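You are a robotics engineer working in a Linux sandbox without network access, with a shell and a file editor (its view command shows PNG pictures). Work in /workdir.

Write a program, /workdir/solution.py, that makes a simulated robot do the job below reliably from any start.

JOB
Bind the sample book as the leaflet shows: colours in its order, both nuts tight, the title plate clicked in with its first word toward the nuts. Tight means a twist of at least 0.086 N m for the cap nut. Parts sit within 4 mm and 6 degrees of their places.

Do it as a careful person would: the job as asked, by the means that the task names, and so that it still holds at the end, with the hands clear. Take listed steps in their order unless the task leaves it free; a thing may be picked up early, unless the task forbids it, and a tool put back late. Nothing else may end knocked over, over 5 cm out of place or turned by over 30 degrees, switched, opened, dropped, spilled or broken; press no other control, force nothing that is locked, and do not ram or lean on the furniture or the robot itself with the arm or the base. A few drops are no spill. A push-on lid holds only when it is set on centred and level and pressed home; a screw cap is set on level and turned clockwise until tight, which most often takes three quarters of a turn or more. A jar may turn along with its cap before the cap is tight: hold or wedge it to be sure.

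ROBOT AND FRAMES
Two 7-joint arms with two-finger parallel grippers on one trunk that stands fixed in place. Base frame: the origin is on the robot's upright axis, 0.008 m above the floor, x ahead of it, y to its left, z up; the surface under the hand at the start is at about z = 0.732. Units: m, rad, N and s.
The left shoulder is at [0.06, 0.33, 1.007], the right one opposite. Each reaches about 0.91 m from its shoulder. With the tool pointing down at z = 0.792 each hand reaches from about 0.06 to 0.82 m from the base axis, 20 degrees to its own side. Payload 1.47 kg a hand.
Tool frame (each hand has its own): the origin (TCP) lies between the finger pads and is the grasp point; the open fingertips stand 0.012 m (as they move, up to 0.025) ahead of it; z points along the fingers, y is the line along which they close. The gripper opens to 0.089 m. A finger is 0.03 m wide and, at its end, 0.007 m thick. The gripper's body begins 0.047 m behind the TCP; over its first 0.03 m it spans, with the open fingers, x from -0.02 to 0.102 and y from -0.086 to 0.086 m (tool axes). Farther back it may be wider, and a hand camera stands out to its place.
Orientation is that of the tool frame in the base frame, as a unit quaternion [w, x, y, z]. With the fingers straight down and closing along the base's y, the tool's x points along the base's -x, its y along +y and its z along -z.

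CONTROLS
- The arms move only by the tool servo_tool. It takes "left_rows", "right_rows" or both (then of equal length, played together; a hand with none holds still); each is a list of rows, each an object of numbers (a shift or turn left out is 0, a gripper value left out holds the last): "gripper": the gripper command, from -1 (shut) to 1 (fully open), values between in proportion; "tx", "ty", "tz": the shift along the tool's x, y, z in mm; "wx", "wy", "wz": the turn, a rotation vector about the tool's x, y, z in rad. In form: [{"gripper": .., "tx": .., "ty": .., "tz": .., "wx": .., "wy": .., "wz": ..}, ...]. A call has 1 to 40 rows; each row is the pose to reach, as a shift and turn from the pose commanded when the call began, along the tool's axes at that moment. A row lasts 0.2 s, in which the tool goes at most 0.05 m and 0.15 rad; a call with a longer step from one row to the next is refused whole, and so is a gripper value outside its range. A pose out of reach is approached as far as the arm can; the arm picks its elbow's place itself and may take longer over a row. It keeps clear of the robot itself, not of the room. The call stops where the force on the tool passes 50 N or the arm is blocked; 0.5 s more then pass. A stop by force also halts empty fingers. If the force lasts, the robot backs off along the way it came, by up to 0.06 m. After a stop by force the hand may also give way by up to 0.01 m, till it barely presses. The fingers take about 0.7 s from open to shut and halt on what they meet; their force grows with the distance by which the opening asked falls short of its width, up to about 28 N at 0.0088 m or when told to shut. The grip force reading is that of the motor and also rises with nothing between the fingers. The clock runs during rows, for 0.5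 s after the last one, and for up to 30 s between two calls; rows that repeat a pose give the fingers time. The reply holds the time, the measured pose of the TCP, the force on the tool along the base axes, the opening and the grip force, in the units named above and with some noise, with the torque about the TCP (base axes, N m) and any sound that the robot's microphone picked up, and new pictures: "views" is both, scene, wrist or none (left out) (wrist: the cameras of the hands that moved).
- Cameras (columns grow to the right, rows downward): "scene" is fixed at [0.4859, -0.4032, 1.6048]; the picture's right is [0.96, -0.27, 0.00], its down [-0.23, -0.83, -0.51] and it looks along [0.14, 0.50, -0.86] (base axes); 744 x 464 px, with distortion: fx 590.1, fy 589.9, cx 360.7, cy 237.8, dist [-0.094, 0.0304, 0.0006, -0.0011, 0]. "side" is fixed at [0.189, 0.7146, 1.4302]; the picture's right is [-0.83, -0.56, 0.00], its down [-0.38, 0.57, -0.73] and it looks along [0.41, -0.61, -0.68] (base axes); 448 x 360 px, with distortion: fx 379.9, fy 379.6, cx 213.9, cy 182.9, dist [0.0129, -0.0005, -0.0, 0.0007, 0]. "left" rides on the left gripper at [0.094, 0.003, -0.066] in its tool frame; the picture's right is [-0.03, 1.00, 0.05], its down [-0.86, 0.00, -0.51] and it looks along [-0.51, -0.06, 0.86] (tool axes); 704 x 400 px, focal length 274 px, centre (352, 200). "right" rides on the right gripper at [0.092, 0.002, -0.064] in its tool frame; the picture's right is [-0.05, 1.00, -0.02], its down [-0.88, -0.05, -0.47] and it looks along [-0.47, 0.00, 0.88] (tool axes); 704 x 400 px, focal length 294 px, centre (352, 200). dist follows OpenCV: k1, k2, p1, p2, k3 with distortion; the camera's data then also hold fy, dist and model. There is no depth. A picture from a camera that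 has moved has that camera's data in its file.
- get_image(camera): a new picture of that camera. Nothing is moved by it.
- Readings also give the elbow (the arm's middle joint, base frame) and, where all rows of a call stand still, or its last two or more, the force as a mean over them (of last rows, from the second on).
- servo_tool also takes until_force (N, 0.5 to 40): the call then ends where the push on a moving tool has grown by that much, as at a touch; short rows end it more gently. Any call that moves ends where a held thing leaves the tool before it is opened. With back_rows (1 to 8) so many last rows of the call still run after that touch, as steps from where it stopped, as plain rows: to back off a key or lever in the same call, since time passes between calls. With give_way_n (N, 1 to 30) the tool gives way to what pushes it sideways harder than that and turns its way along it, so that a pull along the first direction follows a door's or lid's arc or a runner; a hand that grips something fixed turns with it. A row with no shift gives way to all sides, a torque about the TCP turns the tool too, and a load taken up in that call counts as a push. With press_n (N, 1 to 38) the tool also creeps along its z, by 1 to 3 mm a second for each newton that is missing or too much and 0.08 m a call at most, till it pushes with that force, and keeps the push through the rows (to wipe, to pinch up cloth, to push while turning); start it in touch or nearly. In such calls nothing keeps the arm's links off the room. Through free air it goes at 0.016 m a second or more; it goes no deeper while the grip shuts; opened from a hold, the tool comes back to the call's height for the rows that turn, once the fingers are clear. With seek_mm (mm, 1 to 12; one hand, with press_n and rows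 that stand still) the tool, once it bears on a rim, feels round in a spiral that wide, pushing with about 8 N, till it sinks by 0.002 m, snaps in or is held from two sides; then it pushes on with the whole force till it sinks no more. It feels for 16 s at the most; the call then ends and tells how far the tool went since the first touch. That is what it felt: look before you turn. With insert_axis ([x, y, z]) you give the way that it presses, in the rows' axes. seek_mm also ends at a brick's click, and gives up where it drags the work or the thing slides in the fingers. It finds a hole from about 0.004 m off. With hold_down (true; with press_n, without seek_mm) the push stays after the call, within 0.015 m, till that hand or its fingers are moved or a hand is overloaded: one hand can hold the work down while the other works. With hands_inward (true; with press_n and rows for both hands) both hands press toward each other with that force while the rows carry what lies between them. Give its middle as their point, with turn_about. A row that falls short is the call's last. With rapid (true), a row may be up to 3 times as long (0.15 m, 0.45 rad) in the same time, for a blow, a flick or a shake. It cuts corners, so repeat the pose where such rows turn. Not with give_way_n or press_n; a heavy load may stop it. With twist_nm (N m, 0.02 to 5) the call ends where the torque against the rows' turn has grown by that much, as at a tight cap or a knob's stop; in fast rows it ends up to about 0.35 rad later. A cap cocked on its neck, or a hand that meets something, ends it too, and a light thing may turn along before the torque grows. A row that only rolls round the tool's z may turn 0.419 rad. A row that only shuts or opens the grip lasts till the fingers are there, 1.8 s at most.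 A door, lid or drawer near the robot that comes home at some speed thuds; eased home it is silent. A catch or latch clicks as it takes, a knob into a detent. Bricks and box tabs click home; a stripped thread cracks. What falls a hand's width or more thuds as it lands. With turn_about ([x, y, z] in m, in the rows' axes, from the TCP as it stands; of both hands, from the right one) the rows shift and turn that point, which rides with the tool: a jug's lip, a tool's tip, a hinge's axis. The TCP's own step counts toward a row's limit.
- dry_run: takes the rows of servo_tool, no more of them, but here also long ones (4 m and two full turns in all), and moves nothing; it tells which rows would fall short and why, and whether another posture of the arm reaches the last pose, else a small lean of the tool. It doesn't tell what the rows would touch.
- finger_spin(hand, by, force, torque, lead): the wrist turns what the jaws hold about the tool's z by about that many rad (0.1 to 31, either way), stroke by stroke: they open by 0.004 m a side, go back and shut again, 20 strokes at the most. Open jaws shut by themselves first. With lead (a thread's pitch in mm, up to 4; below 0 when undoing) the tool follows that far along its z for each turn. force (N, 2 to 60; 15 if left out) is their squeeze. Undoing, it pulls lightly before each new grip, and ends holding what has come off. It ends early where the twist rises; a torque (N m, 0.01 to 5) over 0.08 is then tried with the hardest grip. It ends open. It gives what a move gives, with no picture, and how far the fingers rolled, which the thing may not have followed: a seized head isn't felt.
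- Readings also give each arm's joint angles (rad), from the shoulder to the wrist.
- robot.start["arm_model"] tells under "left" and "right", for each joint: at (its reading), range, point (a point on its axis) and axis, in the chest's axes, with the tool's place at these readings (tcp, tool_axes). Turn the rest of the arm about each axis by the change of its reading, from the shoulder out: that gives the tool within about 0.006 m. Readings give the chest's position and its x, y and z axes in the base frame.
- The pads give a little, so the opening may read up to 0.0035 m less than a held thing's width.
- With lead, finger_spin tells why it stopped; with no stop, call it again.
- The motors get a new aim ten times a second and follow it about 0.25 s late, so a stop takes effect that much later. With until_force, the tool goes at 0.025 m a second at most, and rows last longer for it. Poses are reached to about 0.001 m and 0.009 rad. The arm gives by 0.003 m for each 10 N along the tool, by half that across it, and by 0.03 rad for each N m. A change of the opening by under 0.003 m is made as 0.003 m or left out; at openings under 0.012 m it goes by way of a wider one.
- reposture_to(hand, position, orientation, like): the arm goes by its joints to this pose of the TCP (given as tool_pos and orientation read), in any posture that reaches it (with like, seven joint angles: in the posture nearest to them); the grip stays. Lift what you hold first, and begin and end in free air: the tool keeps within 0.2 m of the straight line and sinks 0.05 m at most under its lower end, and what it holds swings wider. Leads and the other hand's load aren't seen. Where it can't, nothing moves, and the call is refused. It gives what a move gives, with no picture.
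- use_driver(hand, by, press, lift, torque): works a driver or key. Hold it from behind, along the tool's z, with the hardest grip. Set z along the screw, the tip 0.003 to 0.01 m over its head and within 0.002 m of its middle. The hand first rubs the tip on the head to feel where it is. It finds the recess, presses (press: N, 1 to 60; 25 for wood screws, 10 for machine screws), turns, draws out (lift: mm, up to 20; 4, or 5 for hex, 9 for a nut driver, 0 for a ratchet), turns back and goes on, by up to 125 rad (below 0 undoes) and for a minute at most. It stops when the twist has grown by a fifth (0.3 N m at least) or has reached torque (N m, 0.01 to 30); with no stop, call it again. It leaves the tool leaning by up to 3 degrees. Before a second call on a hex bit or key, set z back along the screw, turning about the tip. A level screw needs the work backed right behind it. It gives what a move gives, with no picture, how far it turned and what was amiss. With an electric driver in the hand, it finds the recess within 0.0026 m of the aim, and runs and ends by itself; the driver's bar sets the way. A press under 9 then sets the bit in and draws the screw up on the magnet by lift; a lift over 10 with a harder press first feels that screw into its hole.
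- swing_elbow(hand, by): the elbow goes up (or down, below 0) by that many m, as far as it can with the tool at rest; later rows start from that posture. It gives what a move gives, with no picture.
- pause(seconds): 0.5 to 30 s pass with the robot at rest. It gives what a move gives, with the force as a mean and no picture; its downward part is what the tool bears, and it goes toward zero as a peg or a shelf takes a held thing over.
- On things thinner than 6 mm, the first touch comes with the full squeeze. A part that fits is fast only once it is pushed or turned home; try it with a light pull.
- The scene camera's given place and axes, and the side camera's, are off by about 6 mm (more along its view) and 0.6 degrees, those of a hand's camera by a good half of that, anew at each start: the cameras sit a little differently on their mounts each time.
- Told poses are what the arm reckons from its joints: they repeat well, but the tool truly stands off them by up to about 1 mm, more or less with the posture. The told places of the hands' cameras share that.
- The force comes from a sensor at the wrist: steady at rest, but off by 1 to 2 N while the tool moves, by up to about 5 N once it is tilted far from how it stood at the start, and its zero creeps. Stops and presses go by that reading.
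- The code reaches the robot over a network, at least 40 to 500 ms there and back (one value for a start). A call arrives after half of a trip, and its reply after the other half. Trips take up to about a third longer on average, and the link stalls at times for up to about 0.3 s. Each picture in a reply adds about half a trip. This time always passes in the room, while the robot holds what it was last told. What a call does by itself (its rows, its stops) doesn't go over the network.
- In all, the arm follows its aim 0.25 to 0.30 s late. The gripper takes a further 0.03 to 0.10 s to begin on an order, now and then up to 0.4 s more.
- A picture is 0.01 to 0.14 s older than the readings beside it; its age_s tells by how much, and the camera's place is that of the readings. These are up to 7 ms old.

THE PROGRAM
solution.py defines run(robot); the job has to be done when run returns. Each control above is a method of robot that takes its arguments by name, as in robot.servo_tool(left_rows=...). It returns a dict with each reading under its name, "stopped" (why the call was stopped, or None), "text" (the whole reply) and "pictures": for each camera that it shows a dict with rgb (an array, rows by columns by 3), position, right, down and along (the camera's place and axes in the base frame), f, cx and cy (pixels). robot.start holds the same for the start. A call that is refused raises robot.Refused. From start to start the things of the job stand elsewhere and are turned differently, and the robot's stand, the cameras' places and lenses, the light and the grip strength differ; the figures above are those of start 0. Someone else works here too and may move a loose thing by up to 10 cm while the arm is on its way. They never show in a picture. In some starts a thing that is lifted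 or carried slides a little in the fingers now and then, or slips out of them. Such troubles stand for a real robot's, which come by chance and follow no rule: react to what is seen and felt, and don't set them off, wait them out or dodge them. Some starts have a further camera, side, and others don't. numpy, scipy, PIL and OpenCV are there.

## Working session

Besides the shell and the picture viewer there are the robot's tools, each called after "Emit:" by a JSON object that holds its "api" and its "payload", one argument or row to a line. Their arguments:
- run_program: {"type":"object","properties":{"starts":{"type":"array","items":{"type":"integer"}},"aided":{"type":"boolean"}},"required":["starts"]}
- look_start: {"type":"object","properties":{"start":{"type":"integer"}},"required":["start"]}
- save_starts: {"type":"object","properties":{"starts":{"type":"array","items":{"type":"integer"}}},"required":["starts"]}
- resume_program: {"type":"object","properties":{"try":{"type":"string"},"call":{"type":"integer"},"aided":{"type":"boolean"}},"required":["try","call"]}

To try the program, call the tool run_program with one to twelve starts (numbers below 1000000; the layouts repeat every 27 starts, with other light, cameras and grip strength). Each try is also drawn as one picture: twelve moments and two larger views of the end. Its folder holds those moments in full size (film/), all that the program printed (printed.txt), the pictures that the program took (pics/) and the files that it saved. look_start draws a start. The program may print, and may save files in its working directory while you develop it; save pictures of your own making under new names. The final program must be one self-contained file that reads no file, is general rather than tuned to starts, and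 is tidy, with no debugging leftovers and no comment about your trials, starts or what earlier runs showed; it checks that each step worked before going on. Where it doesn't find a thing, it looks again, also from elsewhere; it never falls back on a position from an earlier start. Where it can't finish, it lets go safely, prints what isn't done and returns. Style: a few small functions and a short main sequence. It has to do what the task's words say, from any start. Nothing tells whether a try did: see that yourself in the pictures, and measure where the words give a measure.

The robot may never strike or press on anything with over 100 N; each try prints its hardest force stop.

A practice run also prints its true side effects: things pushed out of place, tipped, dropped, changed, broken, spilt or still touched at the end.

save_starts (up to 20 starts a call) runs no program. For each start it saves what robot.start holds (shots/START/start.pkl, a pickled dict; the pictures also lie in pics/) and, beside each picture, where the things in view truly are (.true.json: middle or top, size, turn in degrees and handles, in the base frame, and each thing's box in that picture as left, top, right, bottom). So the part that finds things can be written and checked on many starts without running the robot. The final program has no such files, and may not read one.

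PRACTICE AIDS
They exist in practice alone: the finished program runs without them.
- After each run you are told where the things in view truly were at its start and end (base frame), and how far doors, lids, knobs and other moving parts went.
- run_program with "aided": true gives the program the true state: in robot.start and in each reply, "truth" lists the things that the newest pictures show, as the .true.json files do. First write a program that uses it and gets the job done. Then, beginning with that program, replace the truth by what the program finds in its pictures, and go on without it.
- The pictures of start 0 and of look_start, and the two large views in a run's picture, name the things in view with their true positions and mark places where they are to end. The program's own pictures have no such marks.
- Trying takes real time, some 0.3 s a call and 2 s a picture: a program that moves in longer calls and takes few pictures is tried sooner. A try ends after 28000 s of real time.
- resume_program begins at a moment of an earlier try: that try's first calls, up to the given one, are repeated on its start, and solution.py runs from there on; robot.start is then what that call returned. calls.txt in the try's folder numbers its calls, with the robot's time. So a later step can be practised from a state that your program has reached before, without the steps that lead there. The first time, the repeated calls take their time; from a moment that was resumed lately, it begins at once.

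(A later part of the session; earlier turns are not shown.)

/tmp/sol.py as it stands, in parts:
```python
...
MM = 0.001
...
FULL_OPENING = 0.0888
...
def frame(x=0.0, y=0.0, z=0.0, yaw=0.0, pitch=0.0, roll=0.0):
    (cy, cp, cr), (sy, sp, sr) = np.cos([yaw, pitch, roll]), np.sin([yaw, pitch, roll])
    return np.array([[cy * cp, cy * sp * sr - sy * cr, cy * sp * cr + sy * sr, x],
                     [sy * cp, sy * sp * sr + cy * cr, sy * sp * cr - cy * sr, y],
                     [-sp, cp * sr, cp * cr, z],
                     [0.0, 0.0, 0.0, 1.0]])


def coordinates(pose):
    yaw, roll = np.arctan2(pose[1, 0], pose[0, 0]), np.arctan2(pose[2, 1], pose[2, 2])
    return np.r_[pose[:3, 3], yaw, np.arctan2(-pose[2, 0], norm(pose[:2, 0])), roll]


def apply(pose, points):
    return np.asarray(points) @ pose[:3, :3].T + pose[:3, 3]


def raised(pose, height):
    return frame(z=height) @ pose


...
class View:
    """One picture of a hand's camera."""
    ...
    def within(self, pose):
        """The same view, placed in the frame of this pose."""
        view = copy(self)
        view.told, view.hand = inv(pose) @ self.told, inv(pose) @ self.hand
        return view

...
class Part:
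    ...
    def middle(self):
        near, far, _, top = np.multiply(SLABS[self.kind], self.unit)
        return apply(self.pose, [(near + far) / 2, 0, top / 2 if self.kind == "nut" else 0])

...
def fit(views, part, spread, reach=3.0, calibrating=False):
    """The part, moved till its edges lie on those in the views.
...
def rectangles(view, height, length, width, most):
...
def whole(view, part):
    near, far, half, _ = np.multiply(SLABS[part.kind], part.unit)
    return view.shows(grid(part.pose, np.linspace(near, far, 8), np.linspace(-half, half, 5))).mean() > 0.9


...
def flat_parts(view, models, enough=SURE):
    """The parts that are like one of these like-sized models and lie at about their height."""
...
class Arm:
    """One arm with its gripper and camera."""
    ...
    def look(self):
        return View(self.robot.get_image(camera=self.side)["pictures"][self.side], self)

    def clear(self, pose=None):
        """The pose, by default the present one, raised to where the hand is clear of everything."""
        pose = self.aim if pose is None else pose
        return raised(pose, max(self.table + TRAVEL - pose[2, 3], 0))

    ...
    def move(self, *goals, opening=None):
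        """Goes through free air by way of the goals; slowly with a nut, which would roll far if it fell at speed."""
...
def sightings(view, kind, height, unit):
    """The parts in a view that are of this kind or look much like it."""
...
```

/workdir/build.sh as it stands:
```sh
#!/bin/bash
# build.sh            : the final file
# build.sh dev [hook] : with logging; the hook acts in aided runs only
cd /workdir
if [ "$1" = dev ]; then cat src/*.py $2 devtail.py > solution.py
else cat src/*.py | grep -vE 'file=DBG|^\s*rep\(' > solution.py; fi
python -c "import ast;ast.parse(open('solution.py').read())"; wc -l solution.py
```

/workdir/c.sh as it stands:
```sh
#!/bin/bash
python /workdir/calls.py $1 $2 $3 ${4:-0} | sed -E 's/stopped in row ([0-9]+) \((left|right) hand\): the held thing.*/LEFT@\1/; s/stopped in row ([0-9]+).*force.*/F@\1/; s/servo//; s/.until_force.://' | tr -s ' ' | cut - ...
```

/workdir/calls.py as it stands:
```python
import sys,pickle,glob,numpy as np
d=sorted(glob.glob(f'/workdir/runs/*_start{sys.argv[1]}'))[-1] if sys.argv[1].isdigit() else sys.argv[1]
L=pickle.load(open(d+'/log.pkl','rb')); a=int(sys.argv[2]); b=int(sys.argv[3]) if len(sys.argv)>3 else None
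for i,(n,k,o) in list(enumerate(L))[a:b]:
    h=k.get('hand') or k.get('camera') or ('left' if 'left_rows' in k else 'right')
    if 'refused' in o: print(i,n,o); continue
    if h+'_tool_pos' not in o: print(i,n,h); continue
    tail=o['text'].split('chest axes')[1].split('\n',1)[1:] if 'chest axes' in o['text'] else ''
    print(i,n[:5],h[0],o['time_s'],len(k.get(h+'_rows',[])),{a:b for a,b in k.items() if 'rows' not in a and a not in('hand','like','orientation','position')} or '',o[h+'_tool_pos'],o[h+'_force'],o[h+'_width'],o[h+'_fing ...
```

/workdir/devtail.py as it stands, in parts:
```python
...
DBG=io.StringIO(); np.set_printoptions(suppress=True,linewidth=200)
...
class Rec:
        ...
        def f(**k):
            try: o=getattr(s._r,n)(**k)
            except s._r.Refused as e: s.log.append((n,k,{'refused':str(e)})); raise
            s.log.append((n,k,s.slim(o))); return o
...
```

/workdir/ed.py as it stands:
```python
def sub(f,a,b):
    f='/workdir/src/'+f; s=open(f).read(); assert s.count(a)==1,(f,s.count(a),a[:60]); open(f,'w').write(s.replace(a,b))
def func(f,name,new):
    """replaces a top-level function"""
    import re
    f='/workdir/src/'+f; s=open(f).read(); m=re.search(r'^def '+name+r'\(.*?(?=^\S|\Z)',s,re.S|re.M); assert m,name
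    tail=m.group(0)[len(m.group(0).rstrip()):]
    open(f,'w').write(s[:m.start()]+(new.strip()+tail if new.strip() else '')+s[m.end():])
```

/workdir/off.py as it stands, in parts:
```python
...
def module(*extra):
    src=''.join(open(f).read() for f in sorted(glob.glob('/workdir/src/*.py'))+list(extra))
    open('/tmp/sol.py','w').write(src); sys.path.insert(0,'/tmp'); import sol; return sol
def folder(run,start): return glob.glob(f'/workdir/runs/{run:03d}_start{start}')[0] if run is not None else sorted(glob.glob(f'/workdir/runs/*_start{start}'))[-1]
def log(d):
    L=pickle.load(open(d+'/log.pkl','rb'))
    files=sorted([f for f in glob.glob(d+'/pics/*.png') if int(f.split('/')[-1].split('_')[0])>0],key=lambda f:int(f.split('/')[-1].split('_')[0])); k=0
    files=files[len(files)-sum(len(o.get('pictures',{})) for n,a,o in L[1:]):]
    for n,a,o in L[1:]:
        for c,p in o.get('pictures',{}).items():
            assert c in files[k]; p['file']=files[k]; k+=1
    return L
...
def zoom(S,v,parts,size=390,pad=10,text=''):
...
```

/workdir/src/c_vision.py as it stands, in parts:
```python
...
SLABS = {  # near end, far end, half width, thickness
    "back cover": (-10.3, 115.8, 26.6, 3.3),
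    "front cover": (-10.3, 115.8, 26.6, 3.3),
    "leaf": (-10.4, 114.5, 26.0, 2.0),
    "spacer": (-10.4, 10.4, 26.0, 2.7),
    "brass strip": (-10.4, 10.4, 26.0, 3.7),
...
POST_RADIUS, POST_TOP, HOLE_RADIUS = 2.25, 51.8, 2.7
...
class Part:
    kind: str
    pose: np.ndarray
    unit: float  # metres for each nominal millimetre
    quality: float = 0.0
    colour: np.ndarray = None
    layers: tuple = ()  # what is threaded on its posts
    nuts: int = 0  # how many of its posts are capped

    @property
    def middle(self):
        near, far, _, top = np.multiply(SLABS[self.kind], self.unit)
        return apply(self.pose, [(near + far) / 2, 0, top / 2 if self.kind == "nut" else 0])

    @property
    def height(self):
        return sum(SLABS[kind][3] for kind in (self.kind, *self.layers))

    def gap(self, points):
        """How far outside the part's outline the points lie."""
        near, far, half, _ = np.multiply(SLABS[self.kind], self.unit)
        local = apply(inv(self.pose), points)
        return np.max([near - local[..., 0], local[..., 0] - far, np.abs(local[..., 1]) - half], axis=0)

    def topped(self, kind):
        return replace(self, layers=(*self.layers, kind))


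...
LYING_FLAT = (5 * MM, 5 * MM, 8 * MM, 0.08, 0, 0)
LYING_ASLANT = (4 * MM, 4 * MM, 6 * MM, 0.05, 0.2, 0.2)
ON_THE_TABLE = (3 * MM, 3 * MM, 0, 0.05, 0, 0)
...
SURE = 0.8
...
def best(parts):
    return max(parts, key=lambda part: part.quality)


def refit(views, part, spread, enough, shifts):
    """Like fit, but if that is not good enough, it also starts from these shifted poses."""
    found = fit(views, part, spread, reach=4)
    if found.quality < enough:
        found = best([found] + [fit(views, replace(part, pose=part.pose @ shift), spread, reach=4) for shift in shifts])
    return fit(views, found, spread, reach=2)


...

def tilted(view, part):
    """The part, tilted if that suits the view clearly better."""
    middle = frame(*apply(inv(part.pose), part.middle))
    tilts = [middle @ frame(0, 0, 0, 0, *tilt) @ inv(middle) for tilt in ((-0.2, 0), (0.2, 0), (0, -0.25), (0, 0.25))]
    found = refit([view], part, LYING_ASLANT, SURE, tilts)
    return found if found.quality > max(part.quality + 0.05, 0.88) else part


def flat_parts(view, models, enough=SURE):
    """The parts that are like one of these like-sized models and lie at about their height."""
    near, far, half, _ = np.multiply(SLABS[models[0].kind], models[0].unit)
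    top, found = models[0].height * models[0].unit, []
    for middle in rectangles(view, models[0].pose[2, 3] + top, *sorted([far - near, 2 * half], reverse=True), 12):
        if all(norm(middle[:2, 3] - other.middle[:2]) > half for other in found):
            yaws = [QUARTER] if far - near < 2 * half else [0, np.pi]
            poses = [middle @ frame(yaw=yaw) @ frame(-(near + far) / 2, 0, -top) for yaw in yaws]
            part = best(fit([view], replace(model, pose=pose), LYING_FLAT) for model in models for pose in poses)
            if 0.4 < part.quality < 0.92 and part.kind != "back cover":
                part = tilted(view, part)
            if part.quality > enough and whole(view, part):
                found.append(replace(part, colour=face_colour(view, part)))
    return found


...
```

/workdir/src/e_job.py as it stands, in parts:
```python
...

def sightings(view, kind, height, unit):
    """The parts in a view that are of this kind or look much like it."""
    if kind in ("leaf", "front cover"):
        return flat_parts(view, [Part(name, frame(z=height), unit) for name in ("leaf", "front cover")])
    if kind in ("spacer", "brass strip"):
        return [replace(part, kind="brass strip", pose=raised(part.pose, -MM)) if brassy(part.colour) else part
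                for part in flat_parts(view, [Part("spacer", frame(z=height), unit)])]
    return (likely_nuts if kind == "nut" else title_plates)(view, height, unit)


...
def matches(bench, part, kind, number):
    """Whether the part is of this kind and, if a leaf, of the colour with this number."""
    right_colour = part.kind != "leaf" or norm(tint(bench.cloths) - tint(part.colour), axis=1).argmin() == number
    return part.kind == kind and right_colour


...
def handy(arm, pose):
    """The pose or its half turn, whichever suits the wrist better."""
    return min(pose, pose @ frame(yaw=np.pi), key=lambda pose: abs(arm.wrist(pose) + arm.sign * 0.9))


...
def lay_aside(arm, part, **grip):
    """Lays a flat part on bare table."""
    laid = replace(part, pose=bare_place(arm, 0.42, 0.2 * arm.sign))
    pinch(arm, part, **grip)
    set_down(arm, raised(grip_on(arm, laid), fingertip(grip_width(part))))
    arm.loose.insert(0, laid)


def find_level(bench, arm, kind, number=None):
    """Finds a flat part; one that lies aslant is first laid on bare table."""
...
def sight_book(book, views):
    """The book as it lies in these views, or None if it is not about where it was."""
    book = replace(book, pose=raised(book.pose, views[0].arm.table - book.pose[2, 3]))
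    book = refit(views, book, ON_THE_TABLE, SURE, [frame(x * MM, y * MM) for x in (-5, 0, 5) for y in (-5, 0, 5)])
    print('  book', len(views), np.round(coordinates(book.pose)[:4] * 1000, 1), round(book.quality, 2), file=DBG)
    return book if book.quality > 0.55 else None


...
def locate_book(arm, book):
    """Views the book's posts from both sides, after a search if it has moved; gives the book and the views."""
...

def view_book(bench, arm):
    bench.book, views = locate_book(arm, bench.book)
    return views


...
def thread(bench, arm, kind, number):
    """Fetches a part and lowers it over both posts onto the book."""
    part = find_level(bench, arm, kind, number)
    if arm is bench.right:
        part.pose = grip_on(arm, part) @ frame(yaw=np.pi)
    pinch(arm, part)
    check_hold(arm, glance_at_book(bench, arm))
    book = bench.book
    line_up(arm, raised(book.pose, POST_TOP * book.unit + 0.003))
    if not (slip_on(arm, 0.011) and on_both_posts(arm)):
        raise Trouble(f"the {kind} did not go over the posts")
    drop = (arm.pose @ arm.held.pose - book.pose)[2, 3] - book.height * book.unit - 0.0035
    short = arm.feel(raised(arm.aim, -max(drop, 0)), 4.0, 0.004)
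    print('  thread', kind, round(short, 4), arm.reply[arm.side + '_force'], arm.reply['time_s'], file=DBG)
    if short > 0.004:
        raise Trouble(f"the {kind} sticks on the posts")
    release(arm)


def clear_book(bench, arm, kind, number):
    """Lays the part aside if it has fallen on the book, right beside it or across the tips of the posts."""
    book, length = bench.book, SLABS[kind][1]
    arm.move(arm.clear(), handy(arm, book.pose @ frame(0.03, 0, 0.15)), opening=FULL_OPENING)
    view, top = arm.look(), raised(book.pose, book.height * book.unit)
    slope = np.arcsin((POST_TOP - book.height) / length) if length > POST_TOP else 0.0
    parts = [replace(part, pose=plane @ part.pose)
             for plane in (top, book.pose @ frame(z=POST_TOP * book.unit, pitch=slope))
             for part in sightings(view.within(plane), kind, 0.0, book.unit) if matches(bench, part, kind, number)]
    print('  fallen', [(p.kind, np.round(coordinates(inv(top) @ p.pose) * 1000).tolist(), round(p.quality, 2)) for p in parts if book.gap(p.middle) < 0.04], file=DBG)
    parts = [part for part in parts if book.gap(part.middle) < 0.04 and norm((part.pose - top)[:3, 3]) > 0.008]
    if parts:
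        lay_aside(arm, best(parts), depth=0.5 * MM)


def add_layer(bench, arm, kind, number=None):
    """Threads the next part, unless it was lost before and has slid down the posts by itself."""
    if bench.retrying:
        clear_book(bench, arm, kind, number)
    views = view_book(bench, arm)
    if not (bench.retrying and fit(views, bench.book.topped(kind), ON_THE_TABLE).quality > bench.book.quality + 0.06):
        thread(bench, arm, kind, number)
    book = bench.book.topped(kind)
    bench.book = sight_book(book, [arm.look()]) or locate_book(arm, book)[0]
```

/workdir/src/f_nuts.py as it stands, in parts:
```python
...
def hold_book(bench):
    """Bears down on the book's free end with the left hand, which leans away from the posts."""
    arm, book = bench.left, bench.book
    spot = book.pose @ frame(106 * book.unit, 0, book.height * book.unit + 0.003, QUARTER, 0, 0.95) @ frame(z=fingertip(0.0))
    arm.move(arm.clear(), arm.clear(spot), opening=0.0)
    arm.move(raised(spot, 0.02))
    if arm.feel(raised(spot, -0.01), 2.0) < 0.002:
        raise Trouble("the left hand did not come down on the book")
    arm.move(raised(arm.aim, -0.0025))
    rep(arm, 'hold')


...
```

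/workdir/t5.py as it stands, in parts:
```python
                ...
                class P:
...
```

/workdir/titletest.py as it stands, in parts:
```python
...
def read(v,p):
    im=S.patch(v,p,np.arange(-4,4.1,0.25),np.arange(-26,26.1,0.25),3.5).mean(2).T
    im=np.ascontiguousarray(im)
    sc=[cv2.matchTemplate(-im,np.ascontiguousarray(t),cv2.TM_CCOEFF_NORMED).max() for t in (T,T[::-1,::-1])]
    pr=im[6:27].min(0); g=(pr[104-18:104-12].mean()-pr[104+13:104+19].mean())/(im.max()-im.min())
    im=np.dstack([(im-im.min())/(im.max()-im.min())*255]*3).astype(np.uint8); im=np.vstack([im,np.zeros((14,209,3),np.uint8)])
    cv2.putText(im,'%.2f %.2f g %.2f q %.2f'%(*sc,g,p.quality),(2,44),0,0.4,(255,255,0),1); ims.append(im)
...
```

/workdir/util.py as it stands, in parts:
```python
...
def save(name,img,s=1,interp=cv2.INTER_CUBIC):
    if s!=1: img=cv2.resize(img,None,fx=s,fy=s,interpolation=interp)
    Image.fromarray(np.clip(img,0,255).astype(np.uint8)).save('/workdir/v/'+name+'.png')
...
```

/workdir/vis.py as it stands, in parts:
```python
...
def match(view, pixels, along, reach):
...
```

View /workdir/v/a.png

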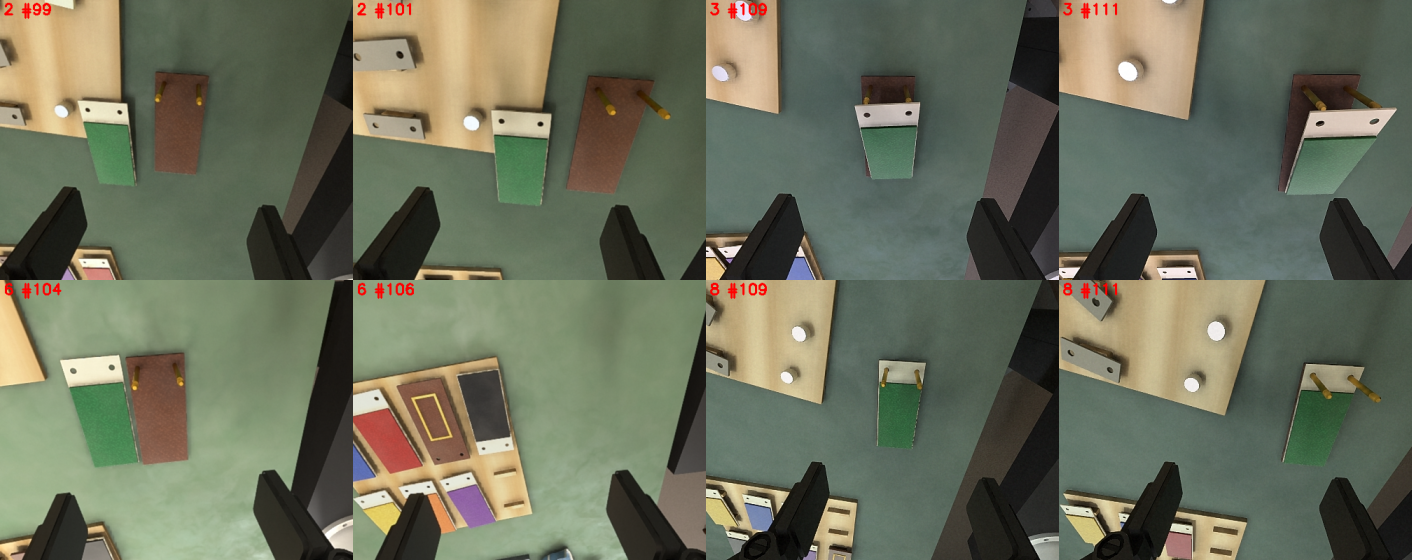

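```bash
cd /workdir && cat > fd.py <<'E'
from off import *
import io,re
S=module(); S.DBG=io.StringIO(); np.set_printoptions(suppress=True,linewidth=200)
def setup(d,call):
    L=log(d); r=types.SimpleNamespace(start=L[0][2]); side=list(L[call][2]['pictures'])[0]; A=S.Arm(r,side)
    A.reply=[o for n,a,o in L[:call] if side+'_rows' in a][-1]
    c=[l for l in open(d+'/dbg.txt') if l.startswith('calib '+side)][-1]; m=re.match(r'calib \w+ (\S+) \[(.*?)\] (\S+)',c)
    A.table=float(m.group(1)); A.camera_error=S.frame(*np.array(m.group(2).split(),float)/1000); p=L[call][2]['pictures'][side]
    return S.View(dict(p,rgb=np.array(Image.open(p['file']).convert('RGB'))),A),float(m.group(3))/1000
if __name__=='__main__':
  ims=[]
  for s,call,b in ((2,99,(.3901,-.0196,1.5664)),(3,109,(.3909,-.0202,1.5725)),(8,109,(.3904,-.0208,1.5758))):
    v,u=setup(f'runs/047_start{s}',call); book=S.frame(b[0],b[1],v.arm.table,b[2])
    for plane in (S.raised(book,3.3*u),book@S.frame(z=51.8*u,pitch=np.arcsin(48.5/114.5))):
        w=v.within(plane); P=S.flat_parts(w,[S.Part(n,np.eye(4),u) for n in('leaf','front cover')],0.3); P=[p for p in P if abs(p.middle[1])<0.1 and p.middle[0]<.12]
        print(s,[(p.kind,np.round(S.coordinates(p.pose)*1000).tolist(),round(float(p.quality),2),np.round(p.colour,2).tolist()) for p in P])
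        ims.append(zoom(S,w,P))
  save('a',tile(ims,3))
E
python fd.py | cut -c1-250
```

```text
2 [('leaf', [-1.0, 0.0, 0.0, -0.0, -0.0, 0.0], 0.43, [0.38999998569488525, 0.25999999046325684, 0.20000000298023224]), ('leaf', [32.0, -82.0, -4.0, 35.0, -0.0, 0.0], 0.36, [0.3199999928474426, 0.5199999809265137, 0.33000001311302185])]
2 []
3 []
3 []
8 [('leaf', [0.0, 0.0, -1.0, 5.0, -0.0, 0.0], 0.76, [0.1899999976158142, 0.3799999952316284, 0.23000000417232513])]
8 []
```

View /workdir/v/a.png

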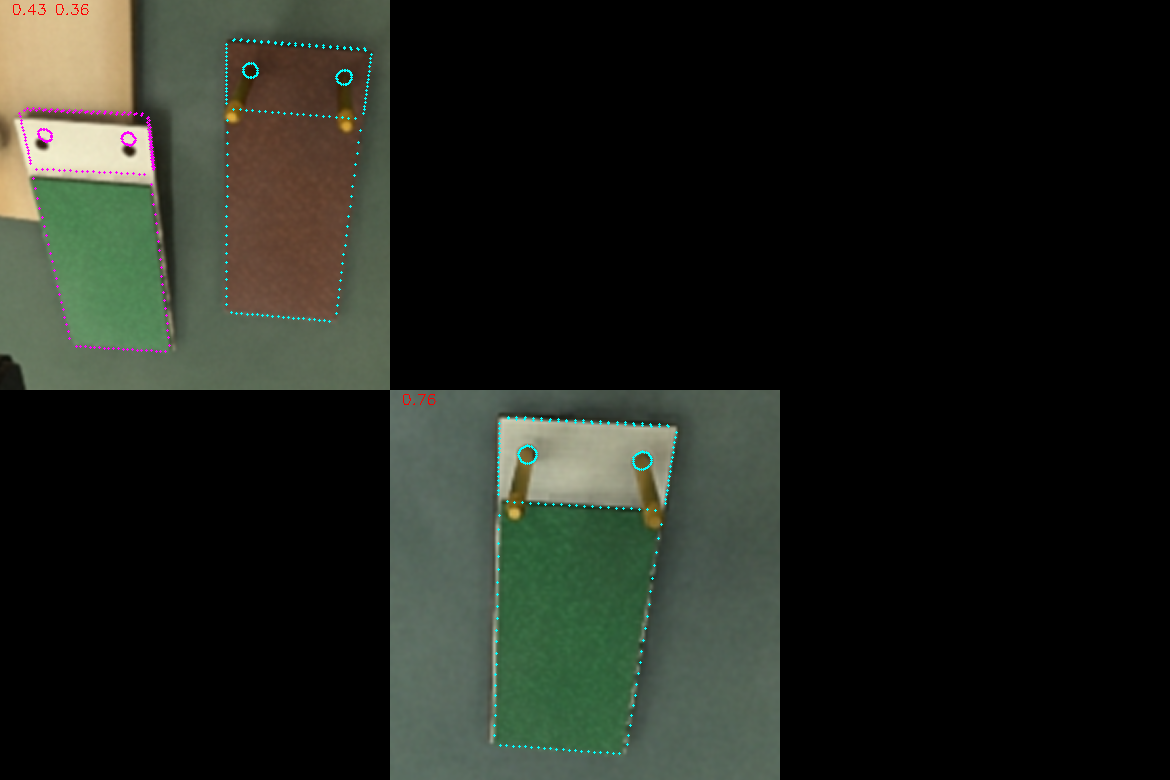

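```bash
cd /workdir && python - <<'E'
from ed import sub, func
func('c_vision.py','tilted','''
def tilted(view, part):
    """The part, tilted if that suits the view clearly better."""
    middle = frame(*apply(inv(part.pose), part.middle))
    tilts = [middle @ frame(x, 0, 0, 0, *tilt) @ inv(middle) for x in ((0,) if part.quality > 0.6 else (0, -0.004, 0.004))
             for tilt in ((-0.15, 0), (0.15, 0), (0, -0.25), (0, 0.25))]
    found = refit([view], part, LYING_ASLANT, SURE, tilts)
    return found if found.quality > max(part.quality + 0.05, 0.85) else part
''')
sub('c_vision.py','if 0.4 < part.quality < 0.92','if 0.28 < part.quality < 0.92')
E
cat > fd2.py <<'E'
from fd import *
import collections
d='runs/047_start2'; L=log(d); T=S.tilted; cnt=collections.Counter()
def tl(v,p): cnt[round(float(p.quality),1)]+=1; return T(v,p)
S.tilted=tl
for i in [i for i in range(98,140) if L[i][2].get('pictures')][:14]:
    v,u=setup(d,i); t=time.time(); P=S.sightings(v,'leaf',v.arm.table+0.01,u)
    print(i,round(time.time()-t,1),len(P),[(p.kind,np.round((S.coordinates(p.pose)-[0,0,v.arm.table,0,0,0])*1000).tolist(),round(float(p.quality),2)) for p in P if p.middle[1]<0.2])
print(sorted(cnt.items()))
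E
python fd2.py
```

```text
99 2.3 0 []
101 1.8 0 []
103 3.1 0 []
105 1.9 6 []
107 4.1 7 []
109 5.8 3 []
111 6.0 1 [('leaf', [468.0, 12.0, 10.0, 1576.0, 96.0, 7.0], 0.97)]
113 4.3 0 []
115 2.3 1 [('leaf', [469.0, 11.0, 11.0, 1588.0, 97.0, 20.0], 0.97)]
117 2.2 4 []
119 4.1 5 []
121 3.1 2 []
123 3.8 1 [('leaf', [468.0, 11.0, 9.0, 1588.0, 95.0, 34.0], 0.97)]
125 2.7 0 []
[(0.3, 17), (0.4, 13), (0.5, 2), (0.6, 3), (0.7, 4), (0.9, 1)]
```

```bash
cd /workdir && cat > fd2.py <<'E'
from fd import *
d='runs/047_start2'; L=log(d)
for i in [i for i in range(98,200) if L[i][2].get('pictures')][:22]:
    v,u=setup(d,i); true=S.Part('leaf',S.frame(.468,.011,v.arm.table+.01,1.585,.096,.02),u)
    if not S.whole(v,true): continue
    R=[r for r in S.rectangles(v,v.arm.table+0.012,124.9*u,52*u,12)]; k=[j for j,r in enumerate(R) if S.norm(r[:2,3]-true.middle[:2])<.02]
    if not k: print(i,'no rect'); continue
    r=R[k[0]]; P=[r@S.frame(yaw=y)@S.frame(-52*u,0,-.002) for y in (0,np.pi)]; P.sort(key=lambda p:-p[1,0])
    F=[S.fit([v],S.Part(n,p,u),S.LYING_FLAT) for n in('leaf','front cover') for p in P]
    print(i,k,np.round(S.coordinates(S.inv(true.pose)@P[0])*1000)[:4],np.round([f.quality for f in F],2),[round(float(S.fit([v],S.fit([v],g,S.LYING_ASLANT,reach),S.LYING_ASLANT,3).quality),2) for g in (S.Part('leaf',P[0],u),F[0]) for reach in (4,6,9,14)])
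E
python fd2.py
```

```text
99 [1] [-6. -2. -1. 51.] [0.24 0.26 0.21 0.23] [0.31, 0.31, 0.91, 0.96, 0.95, 0.96, 0.96, 0.96]
101 [1] [ -8.   1.  -1. -19.] [0.22 0.19 0.22 0.15] [0.33, 0.33, 0.33, 0.33, 0.33, 0.33, 0.33, 0.95]
111 [1] [ -1.   2.  -0. -82.] [0.69 0.2  0.27 0.21] [0.97, 0.97, 0.97, 0.97, 0.97, 0.97, 0.97, 0.97]
113 [1] [ -5.  -1.  -0. -12.] [0.2  0.19 0.15 0.13] [0.95, 0.96, 0.96, 0.96, 0.96, 0.96, 0.96, 0.96]
115 [1] [-5. -1. -0. -4.] [0.27 0.19 0.19 0.18] [0.93, 0.97, 0.97, 0.97, 0.97, 0.97, 0.97, 0.97]
123 [1] [ -3.   0.  -0. -15.] [0.7  0.23 0.25 0.2 ] [0.97, 0.97, 0.97, 0.97, 0.97, 0.97, 0.97, 0.97]
125 [1] [ -5.  -1.  -0. -15.] [0.2  0.2  0.19 0.13] [0.94, 0.95, 0.95, 0.95, 0.95, 0.95, 0.95, 0.95]
127 [1] [-6. -1. -1.  3.] [0.34 0.18 0.19 0.17] [0.33, 0.97, 0.97, 0.97, 0.97, 0.97, 0.97, 0.97]
135 [1] [-2. -1. -0. -9.] [0.64 0.26 0.25 0.25] [0.97, 0.97, 0.97, 0.97, 0.97, 0.97, 0.97, 0.97]
137 [1] [-4. -1. -0. -9.] [0.27 0.21 0.2  0.14] [0.94, 0.94, 0.94, 0.94, 0.94, 0.94, 0.94, 0.94]
139 [1] [-5. -0. -0. -1.] [0.31 0.19 0.2  0.18] [0.33, 0.97, 0.97, 0.97, 0.97, 0.97, 0.97, 0.97]
142 [1] [-7. -3. -1. 55.] [0.39 0.25 0.22 0.17] [0.31, 0.31, 0.31, 0.86, 0.31, 0.31, 0.92, 0.94]
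```

```bash
cd /workdir && python - <<'E'
from ed import sub, func
func('c_vision.py','tilted','''
def tilted(view, parts):
    """The best of these guesses at a level part, tilted if that suits the view clearly better."""
    level = best(parts)
    found = best([level] + [fit([view], part, LYING_ASLANT, reach=14) for part in parts])
    if found.quality > 0.4:
        middle = frame(*apply(inv(found.pose), found.middle))
        tilts = [middle @ frame(0, 0, 0, 0, *tilt) @ inv(middle) for tilt in ((-0.2, 0), (0.2, 0), (0, -0.25), (0, 0.25))]
        found = refit([view], found, LYING_ASLANT, SURE, tilts)
    better = found.quality > max(level.quality + 0.05, 0.86) and norm(found.middle - level.middle) < 0.025
    return found if better else level
''')
sub('c_vision.py','''            part = best(fit([view], replace(model, pose=pose), LYING_FLAT) for model in models for pose in poses)
            if 0.28 < part.quality < 0.92 and part.kind != "back cover":
                part = tilted(view, part)
''','''            guesses = [fit([view], replace(model, pose=pose), LYING_FLAT) for model in models for pose in poses]
            part = best(guesses)
            if 0.15 < part.quality < 0.92 and models[0].kind != "back cover":
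                part = tilted(view, guesses)
''')
E
cat > fd3.py <<'E'
# compares flat detection, old against new source, on the survey and inspection pictures of a run
from fd import *
import importlib.util
open('/tmp/old.py','w').write(''.join(open(f).read() for f in sorted(glob.glob('bak/src_044/*.py')))); import old
from multiprocessing import Pool
def one(s):
    d=folder(40,s); L=log(d); txt=open(d+'/dbg.txt').read(); a=int(re.search(r'== finding the leaves \S+ (\d+)',txt).group(1)); out=[]; T=np.zeros(2); n=0
    idx=[i for i in range(a,a+130) if L[i][2].get('pictures')]
    for i in idx:
        v,u=setup(d,i)
        if v.arm.gripping: continue
        names=('leaf','front cover') if v.arm.side=='left' else ('spacer',); R=[]
        for j,M in enumerate((old,S)):
            t=time.time(); R.append(M.flat_parts(v,[M.Part(k,S.frame(z=v.arm.table+.01),u) for k in names])); T[j]+=time.time()-t
        n+=len(R[0])
        for X,Y,tag in ((R[0],R[1],'old'),(R[1],R[0],'new')):
            for p in X:
                if not any(np.allclose(p.pose,q.pose) for q in Y): out.append((i,tag,p.kind[:2],np.round(S.coordinates(p.pose)*1000).astype(int).tolist(),round(float(p.quality),2)))
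    return s,n,T.round(),out
for r in Pool(2).map(one,[110,112,118,133]):
    print(r[:3]); [print('  ',o) for o in r[3]]
E
time python fd3.py
```

```text
(110, 74, array([72., 92.]))
   (46, 'new', 'fr', [670, 306, 760, 1692, 32, 27], 0.87)
   (146, 'new', 'fr', [672, 314, 751, 1696, 3, 5], 0.94)
(112, 56, array([47., 65.]))
   (83, 'old', 'fr', [596, 157, 772, 1468, 10, -8], 0.96)
   (83, 'new', 'fr', [596, 158, 771, 1468, 8, -7], 0.96)
   (167, 'new', 'le', [542, 328, 767, 1524, -6, 9], 0.98)
   (167, 'new', 'le', [686, 319, 767, 1513, -12, -18], 0.98)
   (196, 'old', 'fr', [534, 154, 774, 1495, 17, -10], 0.94)
   (196, 'new', 'fr', [534, 154, 773, 1494, 14, -8], 0.95)
   (200, 'new', 'le', [542, 328, 767, 1528, -6, 9], 0.97)
   (200, 'new', 'le', [686, 319, 767, 1514, -12, -18], 0.98)
(118, 49, array([36., 42.]))
   (86, 'new', 'le', [476, 150, 762, 1215, -5, 6], 0.97)
   (86, 'new', 'le', [641, 111, 762, 1522, -2, -15], 0.97)
   (128, 'new', 'le', [668, 271, 761, 1334, -9, -4], 0.98)
   (128, 'new', 'fr', [511, 297, 763, 1229, 0, -7], 0.94)
(133, 45, array([32., 38.]))
   (44, 'old', 'fr', [619, 402, 763, 1553, 5, 12], 0.95)
   (44, 'new', 'fr', [619, 402, 763, 1552, 3, 11], 0.95)
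   (133, 'new', 'le', [756, 443, 760, -1589, -12, -3], 0.98)
   (133, 'new', 'le', [586, 479, 761, -1506, -3, -10], 0.98)
real	3m58.401s
user	6m58.479s
sys	0m8.090s
```

```bash
cd /workdir && python - <<'E'
from ed import sub, func
sub('e_job.py','def sightings(view, kind, height, unit):','def sightings(view, kind, height, unit, enough=SURE):')
sub('e_job.py','''for name in ("leaf", "front cover")])
    if kind''','''for name in ("leaf", "front cover")], enough)
    if kind''')
sub('e_job.py','[Part("spacer", frame(z=height), unit)])]','[Part("spacer", frame(z=height), unit)], enough)]')
sub('e_job.py','def clear_book(','def fallen_part(')
func('e_job.py','fallen_part','''
def fallen_part(bench, arm, kind, number):
    """The part if it lies on the book, right beside it or across the tips of the posts; else None."""
    book, length = bench.book, SLABS[kind][1]
    over = book.pose @ frame(0.9 * length * MM, 0, 0.13 + 0.5 * length * MM)
    arm.move(arm.clear(), handy(arm, over), opening=FULL_OPENING)
    view = arm.look()
    slope = np.arcsin((POST_TOP - book.height) / length) if length > POST_TOP else 0.0
    parts = [replace(part, pose=plane @ part.pose)
             for plane in (book.top, book.pose @ frame(z=POST_TOP * book.unit, pitch=slope))
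             for part in sightings(view.within(plane), kind, 0.0, book.unit, 0.62)]
    print('  fallen', [(p.kind, np.round(coordinates(inv(book.top) @ p.pose) * 1000).tolist(), round(p.quality, 2)) for p in parts if book.gap(p.middle) < 0.04], file=DBG)
    parts = [part for part in parts if matches(bench, part, kind, number) and book.gap(part.middle) < 0.04]
    return best(parts) if parts else None


def threaded_by_itself(bench, arm, kind, number):
    """Whether a lost part has slid down the posts; if it lies on the book in any other way, it is laid aside."""
    part = fallen_part(bench, arm, kind, number)
    if not part or norm((part.pose - bench.book.top)[:3, 3]) > 0.008:
        if part and part.quality > SURE:
            lay_aside(arm, part, depth=0.5 * MM)
        return False
    views = view_book(bench, arm)
    higher = fit(views, bench.book.topped(kind), ON_THE_TABLE).quality > bench.book.quality + 0.03
    return higher or kind != "spacer"  # from above, a leaf's bare hinge looks much like a spacer
''')
func('e_job.py','add_layer','''
def add_layer(bench, arm, kind, number=None):
    if not (bench.retrying and threaded_by_itself(bench, arm, kind, number)):
        thread(bench, arm, kind, number)
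    book = bench.book.topped(kind)
    bench.book = sight_book(book, [arm.look()]) or locate_book(arm, book)[0]
''')
sub('e_job.py','''    part = find_level(bench, arm, kind, number)
    if arm is''','''    view_book(bench, arm)
    part = find_level(bench, arm, kind, number)
    if arm is''')
sub('e_job.py','(arm.pose @ arm.held.pose - book.pose)[2, 3] - book.height * book.unit - 0.0035','(arm.pose @ arm.held.pose - book.top)[2, 3] - 0.0035')
sub('c_vision.py','''    def gap(self, points):''','''    @property
    def top(self):
        return self.pose @ frame(z=self.height * self.unit)

    def gap(self, points):''')
sub('f_nuts.py','book.pose @ frame(106 * book.unit, 0, book.height * book.unit + 0.003,','book.top @ frame(106 * book.unit, 0, 0.003,')
E
sed -i "s/^SEED=.*/SEED=0; KINDS=('spacer','leaf'); ROWS=(8,22); STEPS=10/" t5.py && ./build.sh dev t5.py
```

```text
1436 solution.py
```

Emit:
{"api": "run_program", "payload": {
  "starts": [2,3,6,8],
  "aided": true
}}

```text
start 2: the program ran to its end; ended at 770 s after 333 calls; force stops 0; side effects: book spine board was pushed out of place; picture: runs/048_start2/film.png
truly, at the start (base frame, m): back cover middle [0.567, 0.151, 0.76], turned 98.0 degrees; green sample leaf middle [0.577, 0.502, 0.753], turned 89.0 degrees; spacer middle [0.668, 0.023, 0.752], turned 89.0 degrees; red sample leaf middle [0.515, 0.348, 0.753], turned 97.0 degrees; spacer middle [0.663, -0.038, 0.752], turned 96.0 degrees; blue sample leaf middle [0.75, 0.373, 0.753], turned 97.0 degrees; spacer middle [0.659, -0.088, 0.752], turned 75.0 degrees; yellow sample leaf middle [0.503, 0.498, 0.753], turned 80.0 degrees; spacer middle [0.737, -0.143, 0.752], turned -85.0 degrees; purple sample leaf middle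 [0.592, 0.359, 0.753], turned -83.0 degrees; spacer middle [0.756, 0.01, 0.752], turned -107.0 degrees; orange sample leaf middle [0.65, 0.509, 0.753], turned -96.0 degrees; spacer middle [0.753, -0.038, 0.752], turned -91.0 degrees; black sample leaf middle [0.729, 0.521, 0.753], turned 91.0 degrees; spacer middle [0.745, -0.084, 0.752], turned -76.0 degrees; front cover middle [0.667, 0.365, 0.753], turned 97.0 degrees
truly, at the end (base frame, m): back cover middle [0.391, 0.034, 0.76], turned 91.0 degrees; green sample leaf middle [0.391, 0.033, 0.741], turned 91.0 degrees; spacer middle [0.581, 0.022, 0.752], turned 89.0 degrees; red sample leaf middle [0.391, 0.032, 0.745], turned 91.0 degrees; spacer middle [0.576, -0.038, 0.752], turned 96.0 degrees; blue sample leaf middle [0.75, 0.373, 0.753], turned 97.0 degrees; spacer middle [0.572, -0.089, 0.752], turned 75.0 degrees; yellow sample leaf middle [0.503, 0.498, 0.753], turned 80.0 degrees; spacer middle [0.65, -0.143, 0.752], turned -85.0 degrees; purple sample leaf middle [0.592, 0.359, 0.753], turned -83.0 degrees; spacer middle [0.668, 0.01, 0.752], turned -107.0 degrees; orange sample leaf middle [0.65, 0.509, 0.753], turned -96.0 degrees; spacer middle [0.666, -0.038, 0.752], turned -91.0 degrees; black sample leaf middle [0.729, 0.521, 0.753], turned 91.0 degrees; spacer middle [0.392, -0.018, 0.742], turned 91.0 degrees; front cover middle [0.667, 0.365, 0.753], turned 97.0 degrees
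leaf 1: dropped
spacer 1: dropped
leaf 2: dropped
leaf 2: no leaf is to be seen
leaf 2: no leaf is to be seen
leaf 2: no leaf is to be seen
Not done: leaf 2, spacer 2, leaf 3, spacer 3

start 3: the program ran to its end; ended at 386 s after 189 calls; force stops 0; side effects: none; picture: runs/048_start3/film.png
truly, at the start (base frame, m): back cover middle [0.661, 0.093, 0.757], turned 95.0 degrees; green sample leaf middle [0.625, 0.44, 0.75], turned 90.0 degrees; spacer middle [0.7, -0.046, 0.75], turned -86.0 degrees; red sample leaf middle [0.696, 0.448, 0.75], turned 91.0 degrees; spacer middle [0.682, -0.093, 0.75], turned 64.0 degrees; blue sample leaf middle [0.561, 0.29, 0.75], turned 95.0 degrees; spacer middle [0.676, -0.143, 0.75], turned 73.0 degrees; yellow sample leaf middle [0.71, 0.298, 0.75], turned 94.0 degrees; spacer middle [0.748, -0.217, 0.75], turned 108.0 degrees; purple sample leaf middle [0.638, 0.292, 0.75], turned 101.0 degrees; spacer middle [0.782, -0.065, 0.75], turned 89.0 degrees; orange sample leaf middle [0.547, 0.438, 0.75], turned 86.0 degrees; spacer middle [0.763, -0.112, 0.75], turned 109.0 degrees; black sample leaf middle [0.781, 0.307, 0.75], turned 99.0 degrees; spacer middle [0.755, -0.163, 0.75], turned -101.0 degrees; front cover middle [0.767, 0.452, 0.751], turned -87.0 degrees
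truly, at the end (base frame, m): back cover middle [0.39, 0.033, 0.757], turned 90.0 degrees; green sample leaf middle [0.39, 0.038, 0.762], turned 93.0 degrees; spacer middle [0.625, -0.047, 0.75], turned -87.0 degrees; red sample leaf middle [0.675, 0.448, 0.75], turned 90.0 degrees; spacer middle [0.607, -0.093, 0.75], turned 64.0 degrees; blue sample leaf middle [0.539, 0.291, 0.75], turned 95.0 degrees; spacer middle [0.6, -0.143, 0.75], turned 72.0 degrees; yellow sample leaf middle [0.688, 0.298, 0.75], turned 94.0 degrees; spacer middle [0.672, -0.217, 0.75], turned 107.0 degrees; purple sample leaf middle [0.616, 0.293, 0.75], turned 101.0 degrees; spacer middle [0.707, -0.066, 0.75], turned 88.0 degrees; orange sample leaf middle [0.526, 0.439, 0.75], turned 85.0 degrees; spacer middle [0.687, -0.113, 0.75], turned 108.0 degrees; black sample leaf middle [0.759, 0.307, 0.75], turned 99.0 degrees; spacer middle [0.679, -0.164, 0.75], turned -102.0 degrees; front cover middle [0.746, 0.452, 0.751], turned -87.0 degrees
back cover: the left arm fell short (stopped in row 5 (left hand): the held thing left the tool; the commanded pose is now the measured one)
leaf 1: dropped
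leaf 1: the book is not to be seen
leaf 1: the book is not to be seen
leaf 1: the book is not to be seen
Not done: leaf 1, spacer 1, leaf 2, spacer 2, leaf 3, spacer 3

start 6: the program ran to its end; ended at 720 s after 326 calls; force stops 0; side effects: none; picture: runs/048_start6/film.png
truly, at the start (base frame, m): back cover middle [0.614, 0.067, 0.774], turned 161.0 degrees; green sample leaf middle [0.488, 0.437, 0.766], turned 105.0 degrees; spacer middle [0.648, -0.037, 0.765], turned -89.0 degrees; red sample leaf middle [0.652, 0.294, 0.766], turned 99.0 degrees; spacer middle [0.645, -0.095, 0.765], turned 112.0 degrees; blue sample leaf middle [0.723, 0.304, 0.766], turned 96.0 degrees; spacer middle [0.653, -0.15, 0.765], turned -91.0 degrees; yellow sample leaf middle [0.704, 0.465, 0.766], turned 101.0 degrees; spacer middle [0.658, -0.203, 0.765], turned 111.0 degrees; purple sample leaf middle [0.561, 0.447, 0.766], turned 101.0 degrees; spacer middle [0.728, -0.038, 0.765], turned 105.0 degrees; orange sample leaf middle [0.633, 0.454, 0.766], turned 96.0 degrees; spacer middle [0.733, -0.206, 0.765], turned -92.0 degrees; black sample leaf middle [0.507, 0.278, 0.766], turned -86.0 degrees; spacer middle [0.736, -0.147, 0.765], turned 81.0 degrees; front cover middle [0.578, 0.286, 0.767], turned -84.0 degrees
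truly, at the end (base frame, m): back cover middle [0.39, 0.035, 0.774], turned 90.0 degrees; green sample leaf middle [0.39, 0.034, 0.754], turned 90.0 degrees; spacer middle [0.616, -0.035, 0.765], turned -91.0 degrees; red sample leaf middle [0.394, 0.037, 0.783], turned 93.0 degrees; spacer middle [0.61, -0.093, 0.765], turned 110.0 degrees; blue sample leaf middle [0.723, 0.304, 0.766], turned 96.0 degrees; spacer middle [0.616, -0.148, 0.765], turned -94.0 degrees; yellow sample leaf middle [0.704, 0.465, 0.766], turned 101.0 degrees; spacer middle [0.619, -0.202, 0.765], turned 109.0 degrees; purple sample leaf middle [0.561, 0.447, 0.766], turned 101.0 degrees; spacer middle [0.696, -0.04, 0.765], turned 103.0 degrees; orange sample leaf middle [0.633, 0.454, 0.766], turned 96.0 degrees; spacer middle [0.694, -0.208, 0.765], turned -94.0 degrees; black sample leaf middle [0.507, 0.278, 0.766], turned -86.0 degrees; spacer middle [0.39, -0.02, 0.755], turned -90.0 degrees; front cover middle [0.578, 0.286, 0.767], turned -84.0 degrees
leaf 1: dropped
spacer 1: dropped
leaf 2: dropped
leaf 2: no leaf is to be seen
leaf 2: no leaf is to be seen
leaf 2: no leaf is to be seen
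Not done: leaf 2, spacer 2, leaf 3, spacer 3

start 8: the program ran to its end; ended at 757 s after 406 calls; force stops 0; side effects: book spine board was pushed out of place; picture: runs/048_start8/film.png
truly, at the start (base frame, m): back cover middle [0.647, 0.144, 0.76], turned -49.0 degrees; green sample leaf middle [0.57, 0.317, 0.755], turned 83.0 degrees; spacer middle [0.743, -0.206, 0.753], turned -129.0 degrees; red sample leaf middle [0.649, 0.304, 0.755], turned 82.0 degrees; spacer middle [0.697, -0.026, 0.753], turned -112.0 degrees; blue sample leaf middle [0.725, 0.289, 0.755], turned 77.0 degrees; spacer middle [0.67, -0.138, 0.753], turned 52.0 degrees; yellow sample leaf middle [0.814, 0.276, 0.755], turned 85.0 degrees; spacer middle [0.66, -0.192, 0.753], turned -109.0 degrees; purple sample leaf middle [0.669, 0.461, 0.755], turned 76.0 degrees; spacer middle [0.785, -0.045, 0.753], turned 50.0 degrees; orange sample leaf middle [0.755, 0.449, 0.755], turned 78.0 degrees; spacer middle [0.687, -0.085, 0.753], turned 45.0 degrees; black sample leaf middle [0.832, 0.436, 0.755], turned 75.0 degrees; spacer middle [0.758, -0.152, 0.753], turned -70.0 degrees; front cover middle [0.588, 0.477, 0.755], turned -103.0 degrees
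truly, at the end (base frame, m): back cover middle [0.392, 0.034, 0.76], turned 90.0 degrees; green sample leaf middle [0.392, 0.033, 0.741], turned 90.0 degrees; spacer middle [0.657, -0.205, 0.753], turned -130.0 degrees; red sample leaf middle [0.391, 0.033, 0.745], turned 90.0 degrees; spacer middle [0.392, -0.018, 0.742], turned 91.0 degrees; blue sample leaf middle [0.391, 0.033, 0.75], turned 90.0 degrees; spacer middle [0.392, -0.019, 0.751], turned -90.0 degrees; yellow sample leaf middle [0.741, 0.285, 0.755], turned 89.0 degrees; spacer middle [0.574, -0.19, 0.753], turned -109.0 degrees; purple sample leaf middle [0.584, 0.459, 0.755], turned 80.0 degrees; spacer middle [0.391, -0.019, 0.746], turned 89.0 degrees; orange sample leaf middle [0.671, 0.453, 0.755], turned 82.0 degrees; spacer middle [0.601, -0.084, 0.753], turned 44.0 degrees; black sample leaf middle [0.748, 0.446, 0.755], turned 79.0 degrees; spacer middle [0.417, -0.229, 0.736], turned -90.0 degrees; front cover middle [0.502, 0.471, 0.755], turned -99.0 degrees
leaf 1: dropped
spacer 1: dropped
leaf 2: dropped
spacer 2: dropped
spacer 2: the fingers did not close on the spacer
leaf 3: dropped
leaf 3: the book is not to be seen
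leaf 3: the book is not to be seen
spacer 3: dropped
The book is bound.
```

```bash
cd /workdir; for s in 2 3 6 8; do echo "-- $s"; sed -n '/DROP/,$p' runs/048_start$s/dbg.txt | grep -E "DROP|fallen|!!" | grep -v dropped | tr -s ' ' | sed 's/np.float32//g; s/\.0,/,/g; s/\(DROP [a-z]*\) .* \([0-9]*\)$/\1 \2/' | cut -c1-140; done; ./c.sh runs/048_start3 29 40
```

```text
-- 2
DROP leaf 97
 fallen []
DROP spacer 167
 fallen [('spacer', [18, -3, 2, -33, -0, 0.0], (0.84))]
DROP leaf 222
 fallen []
!! leaf 2: no leaf is to be seen 259
 fallen []
!! leaf 2: no leaf is to be seen 296
 fallen []
!! leaf 2: no leaf is to be seen 333
-- 3
DROP leaf 138
 fallen []
!! leaf 1: the book is not to be seen 155
 fallen []
!! leaf 1: the book is not to be seen 172
 fallen []
!! leaf 1: the book is not to be seen 189
-- 6
DROP leaf 106
 fallen []
DROP spacer 161
 fallen [('spacer', [30, -0, 3, 226, -0, 0.0], (0.92)), ('spacer', [-0, -0, -2, 3, -0, 0.0], (0.63))]
DROP leaf 215
 fallen []
!! leaf 2: no leaf is to be seen 252
 fallen []
!! leaf 2: no leaf is to be seen 289
 fallen []
!! leaf 2: no leaf is to be seen 326
-- 8
DROP leaf 107
 fallen [('leaf', [-0, 1, -1, -3, -0, 0.0], (0.78))]
DROP spacer 132
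 fallen [('spacer', [18, -5, 3, -93, -0, 0.0], (0.9))]
DROP leaf 188
 fallen [('leaf', [-1, 1, -1, 2, -0, 0.0], (0.76))]
DROP spacer 213
 fallen [('spacer', [0, -0, 39, -17, 531, 17.0], (0.87))]
!! spacer 2: the fingers did not close on the spacer 238
 fallen [('spacer', [1, 0, -1, 27, -0, 0.0], (0.63))]
DROP leaf 286
 fallen []
!! leaf 3: the book is not to be seen 299
 fallen []
!! leaf 3: the book is not to be seen 312
 fallen [('leaf', [2, -1, 39, 11, 348, 4.0], (0.92))]
DROP spacer 364
 fallen [('spacer', [1, 0, -1, 36, -0, 0.0], (0.65)), ('spacer', [-34, -24, -16, 252, 18, 4.0], (0.89))]
29 get_image left
30 l 67.3 8 [0.666, 0.0402, 0.7745] [0.1, 0.2, 0.3] 0.0469 0.1 
31 l 69.1 6 { 2.5} [0.6658, 0.0403, 0.7594] [0.0, 0.2, 0.3] 0.0469 0.0 
32 l 70.3 2 [0.6658, 0.0403, 0.7596] [-0.1, 0.3, 0.9] 0.0357 1.5 
33 l 72.1 2 [0.6659, 0.0404, 0.7594] [0.1, 0.5, 1.5] 0.0333 7.9 LEFT@2
34 l 73.1 2 [0.6659, 0.0404, 0.7596] [-0.2, 0.5, 1.3] 0.032 2.8 
35 l 74.2 2 [0.6659, 0.0404, 0.7596] [0.1, 0.3, 0.9] 0.032 2.9 
36 l 75.8 5 [0.6652, 0.0405, 0.82] [0.2, 0.0, 0.1] 0.0303 0.0 LEFT@5
37 l 78.6 11 [0.5498, 0.2998, 0.9202] [0.2, 0.2, 0.2] 0.0303 0.1 
38 l 80.5 6 [0.6004, 0.1792, 0.9598] [0.0, 0.4, 0.1] 0.0887 0.1 
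39 get_image left
```

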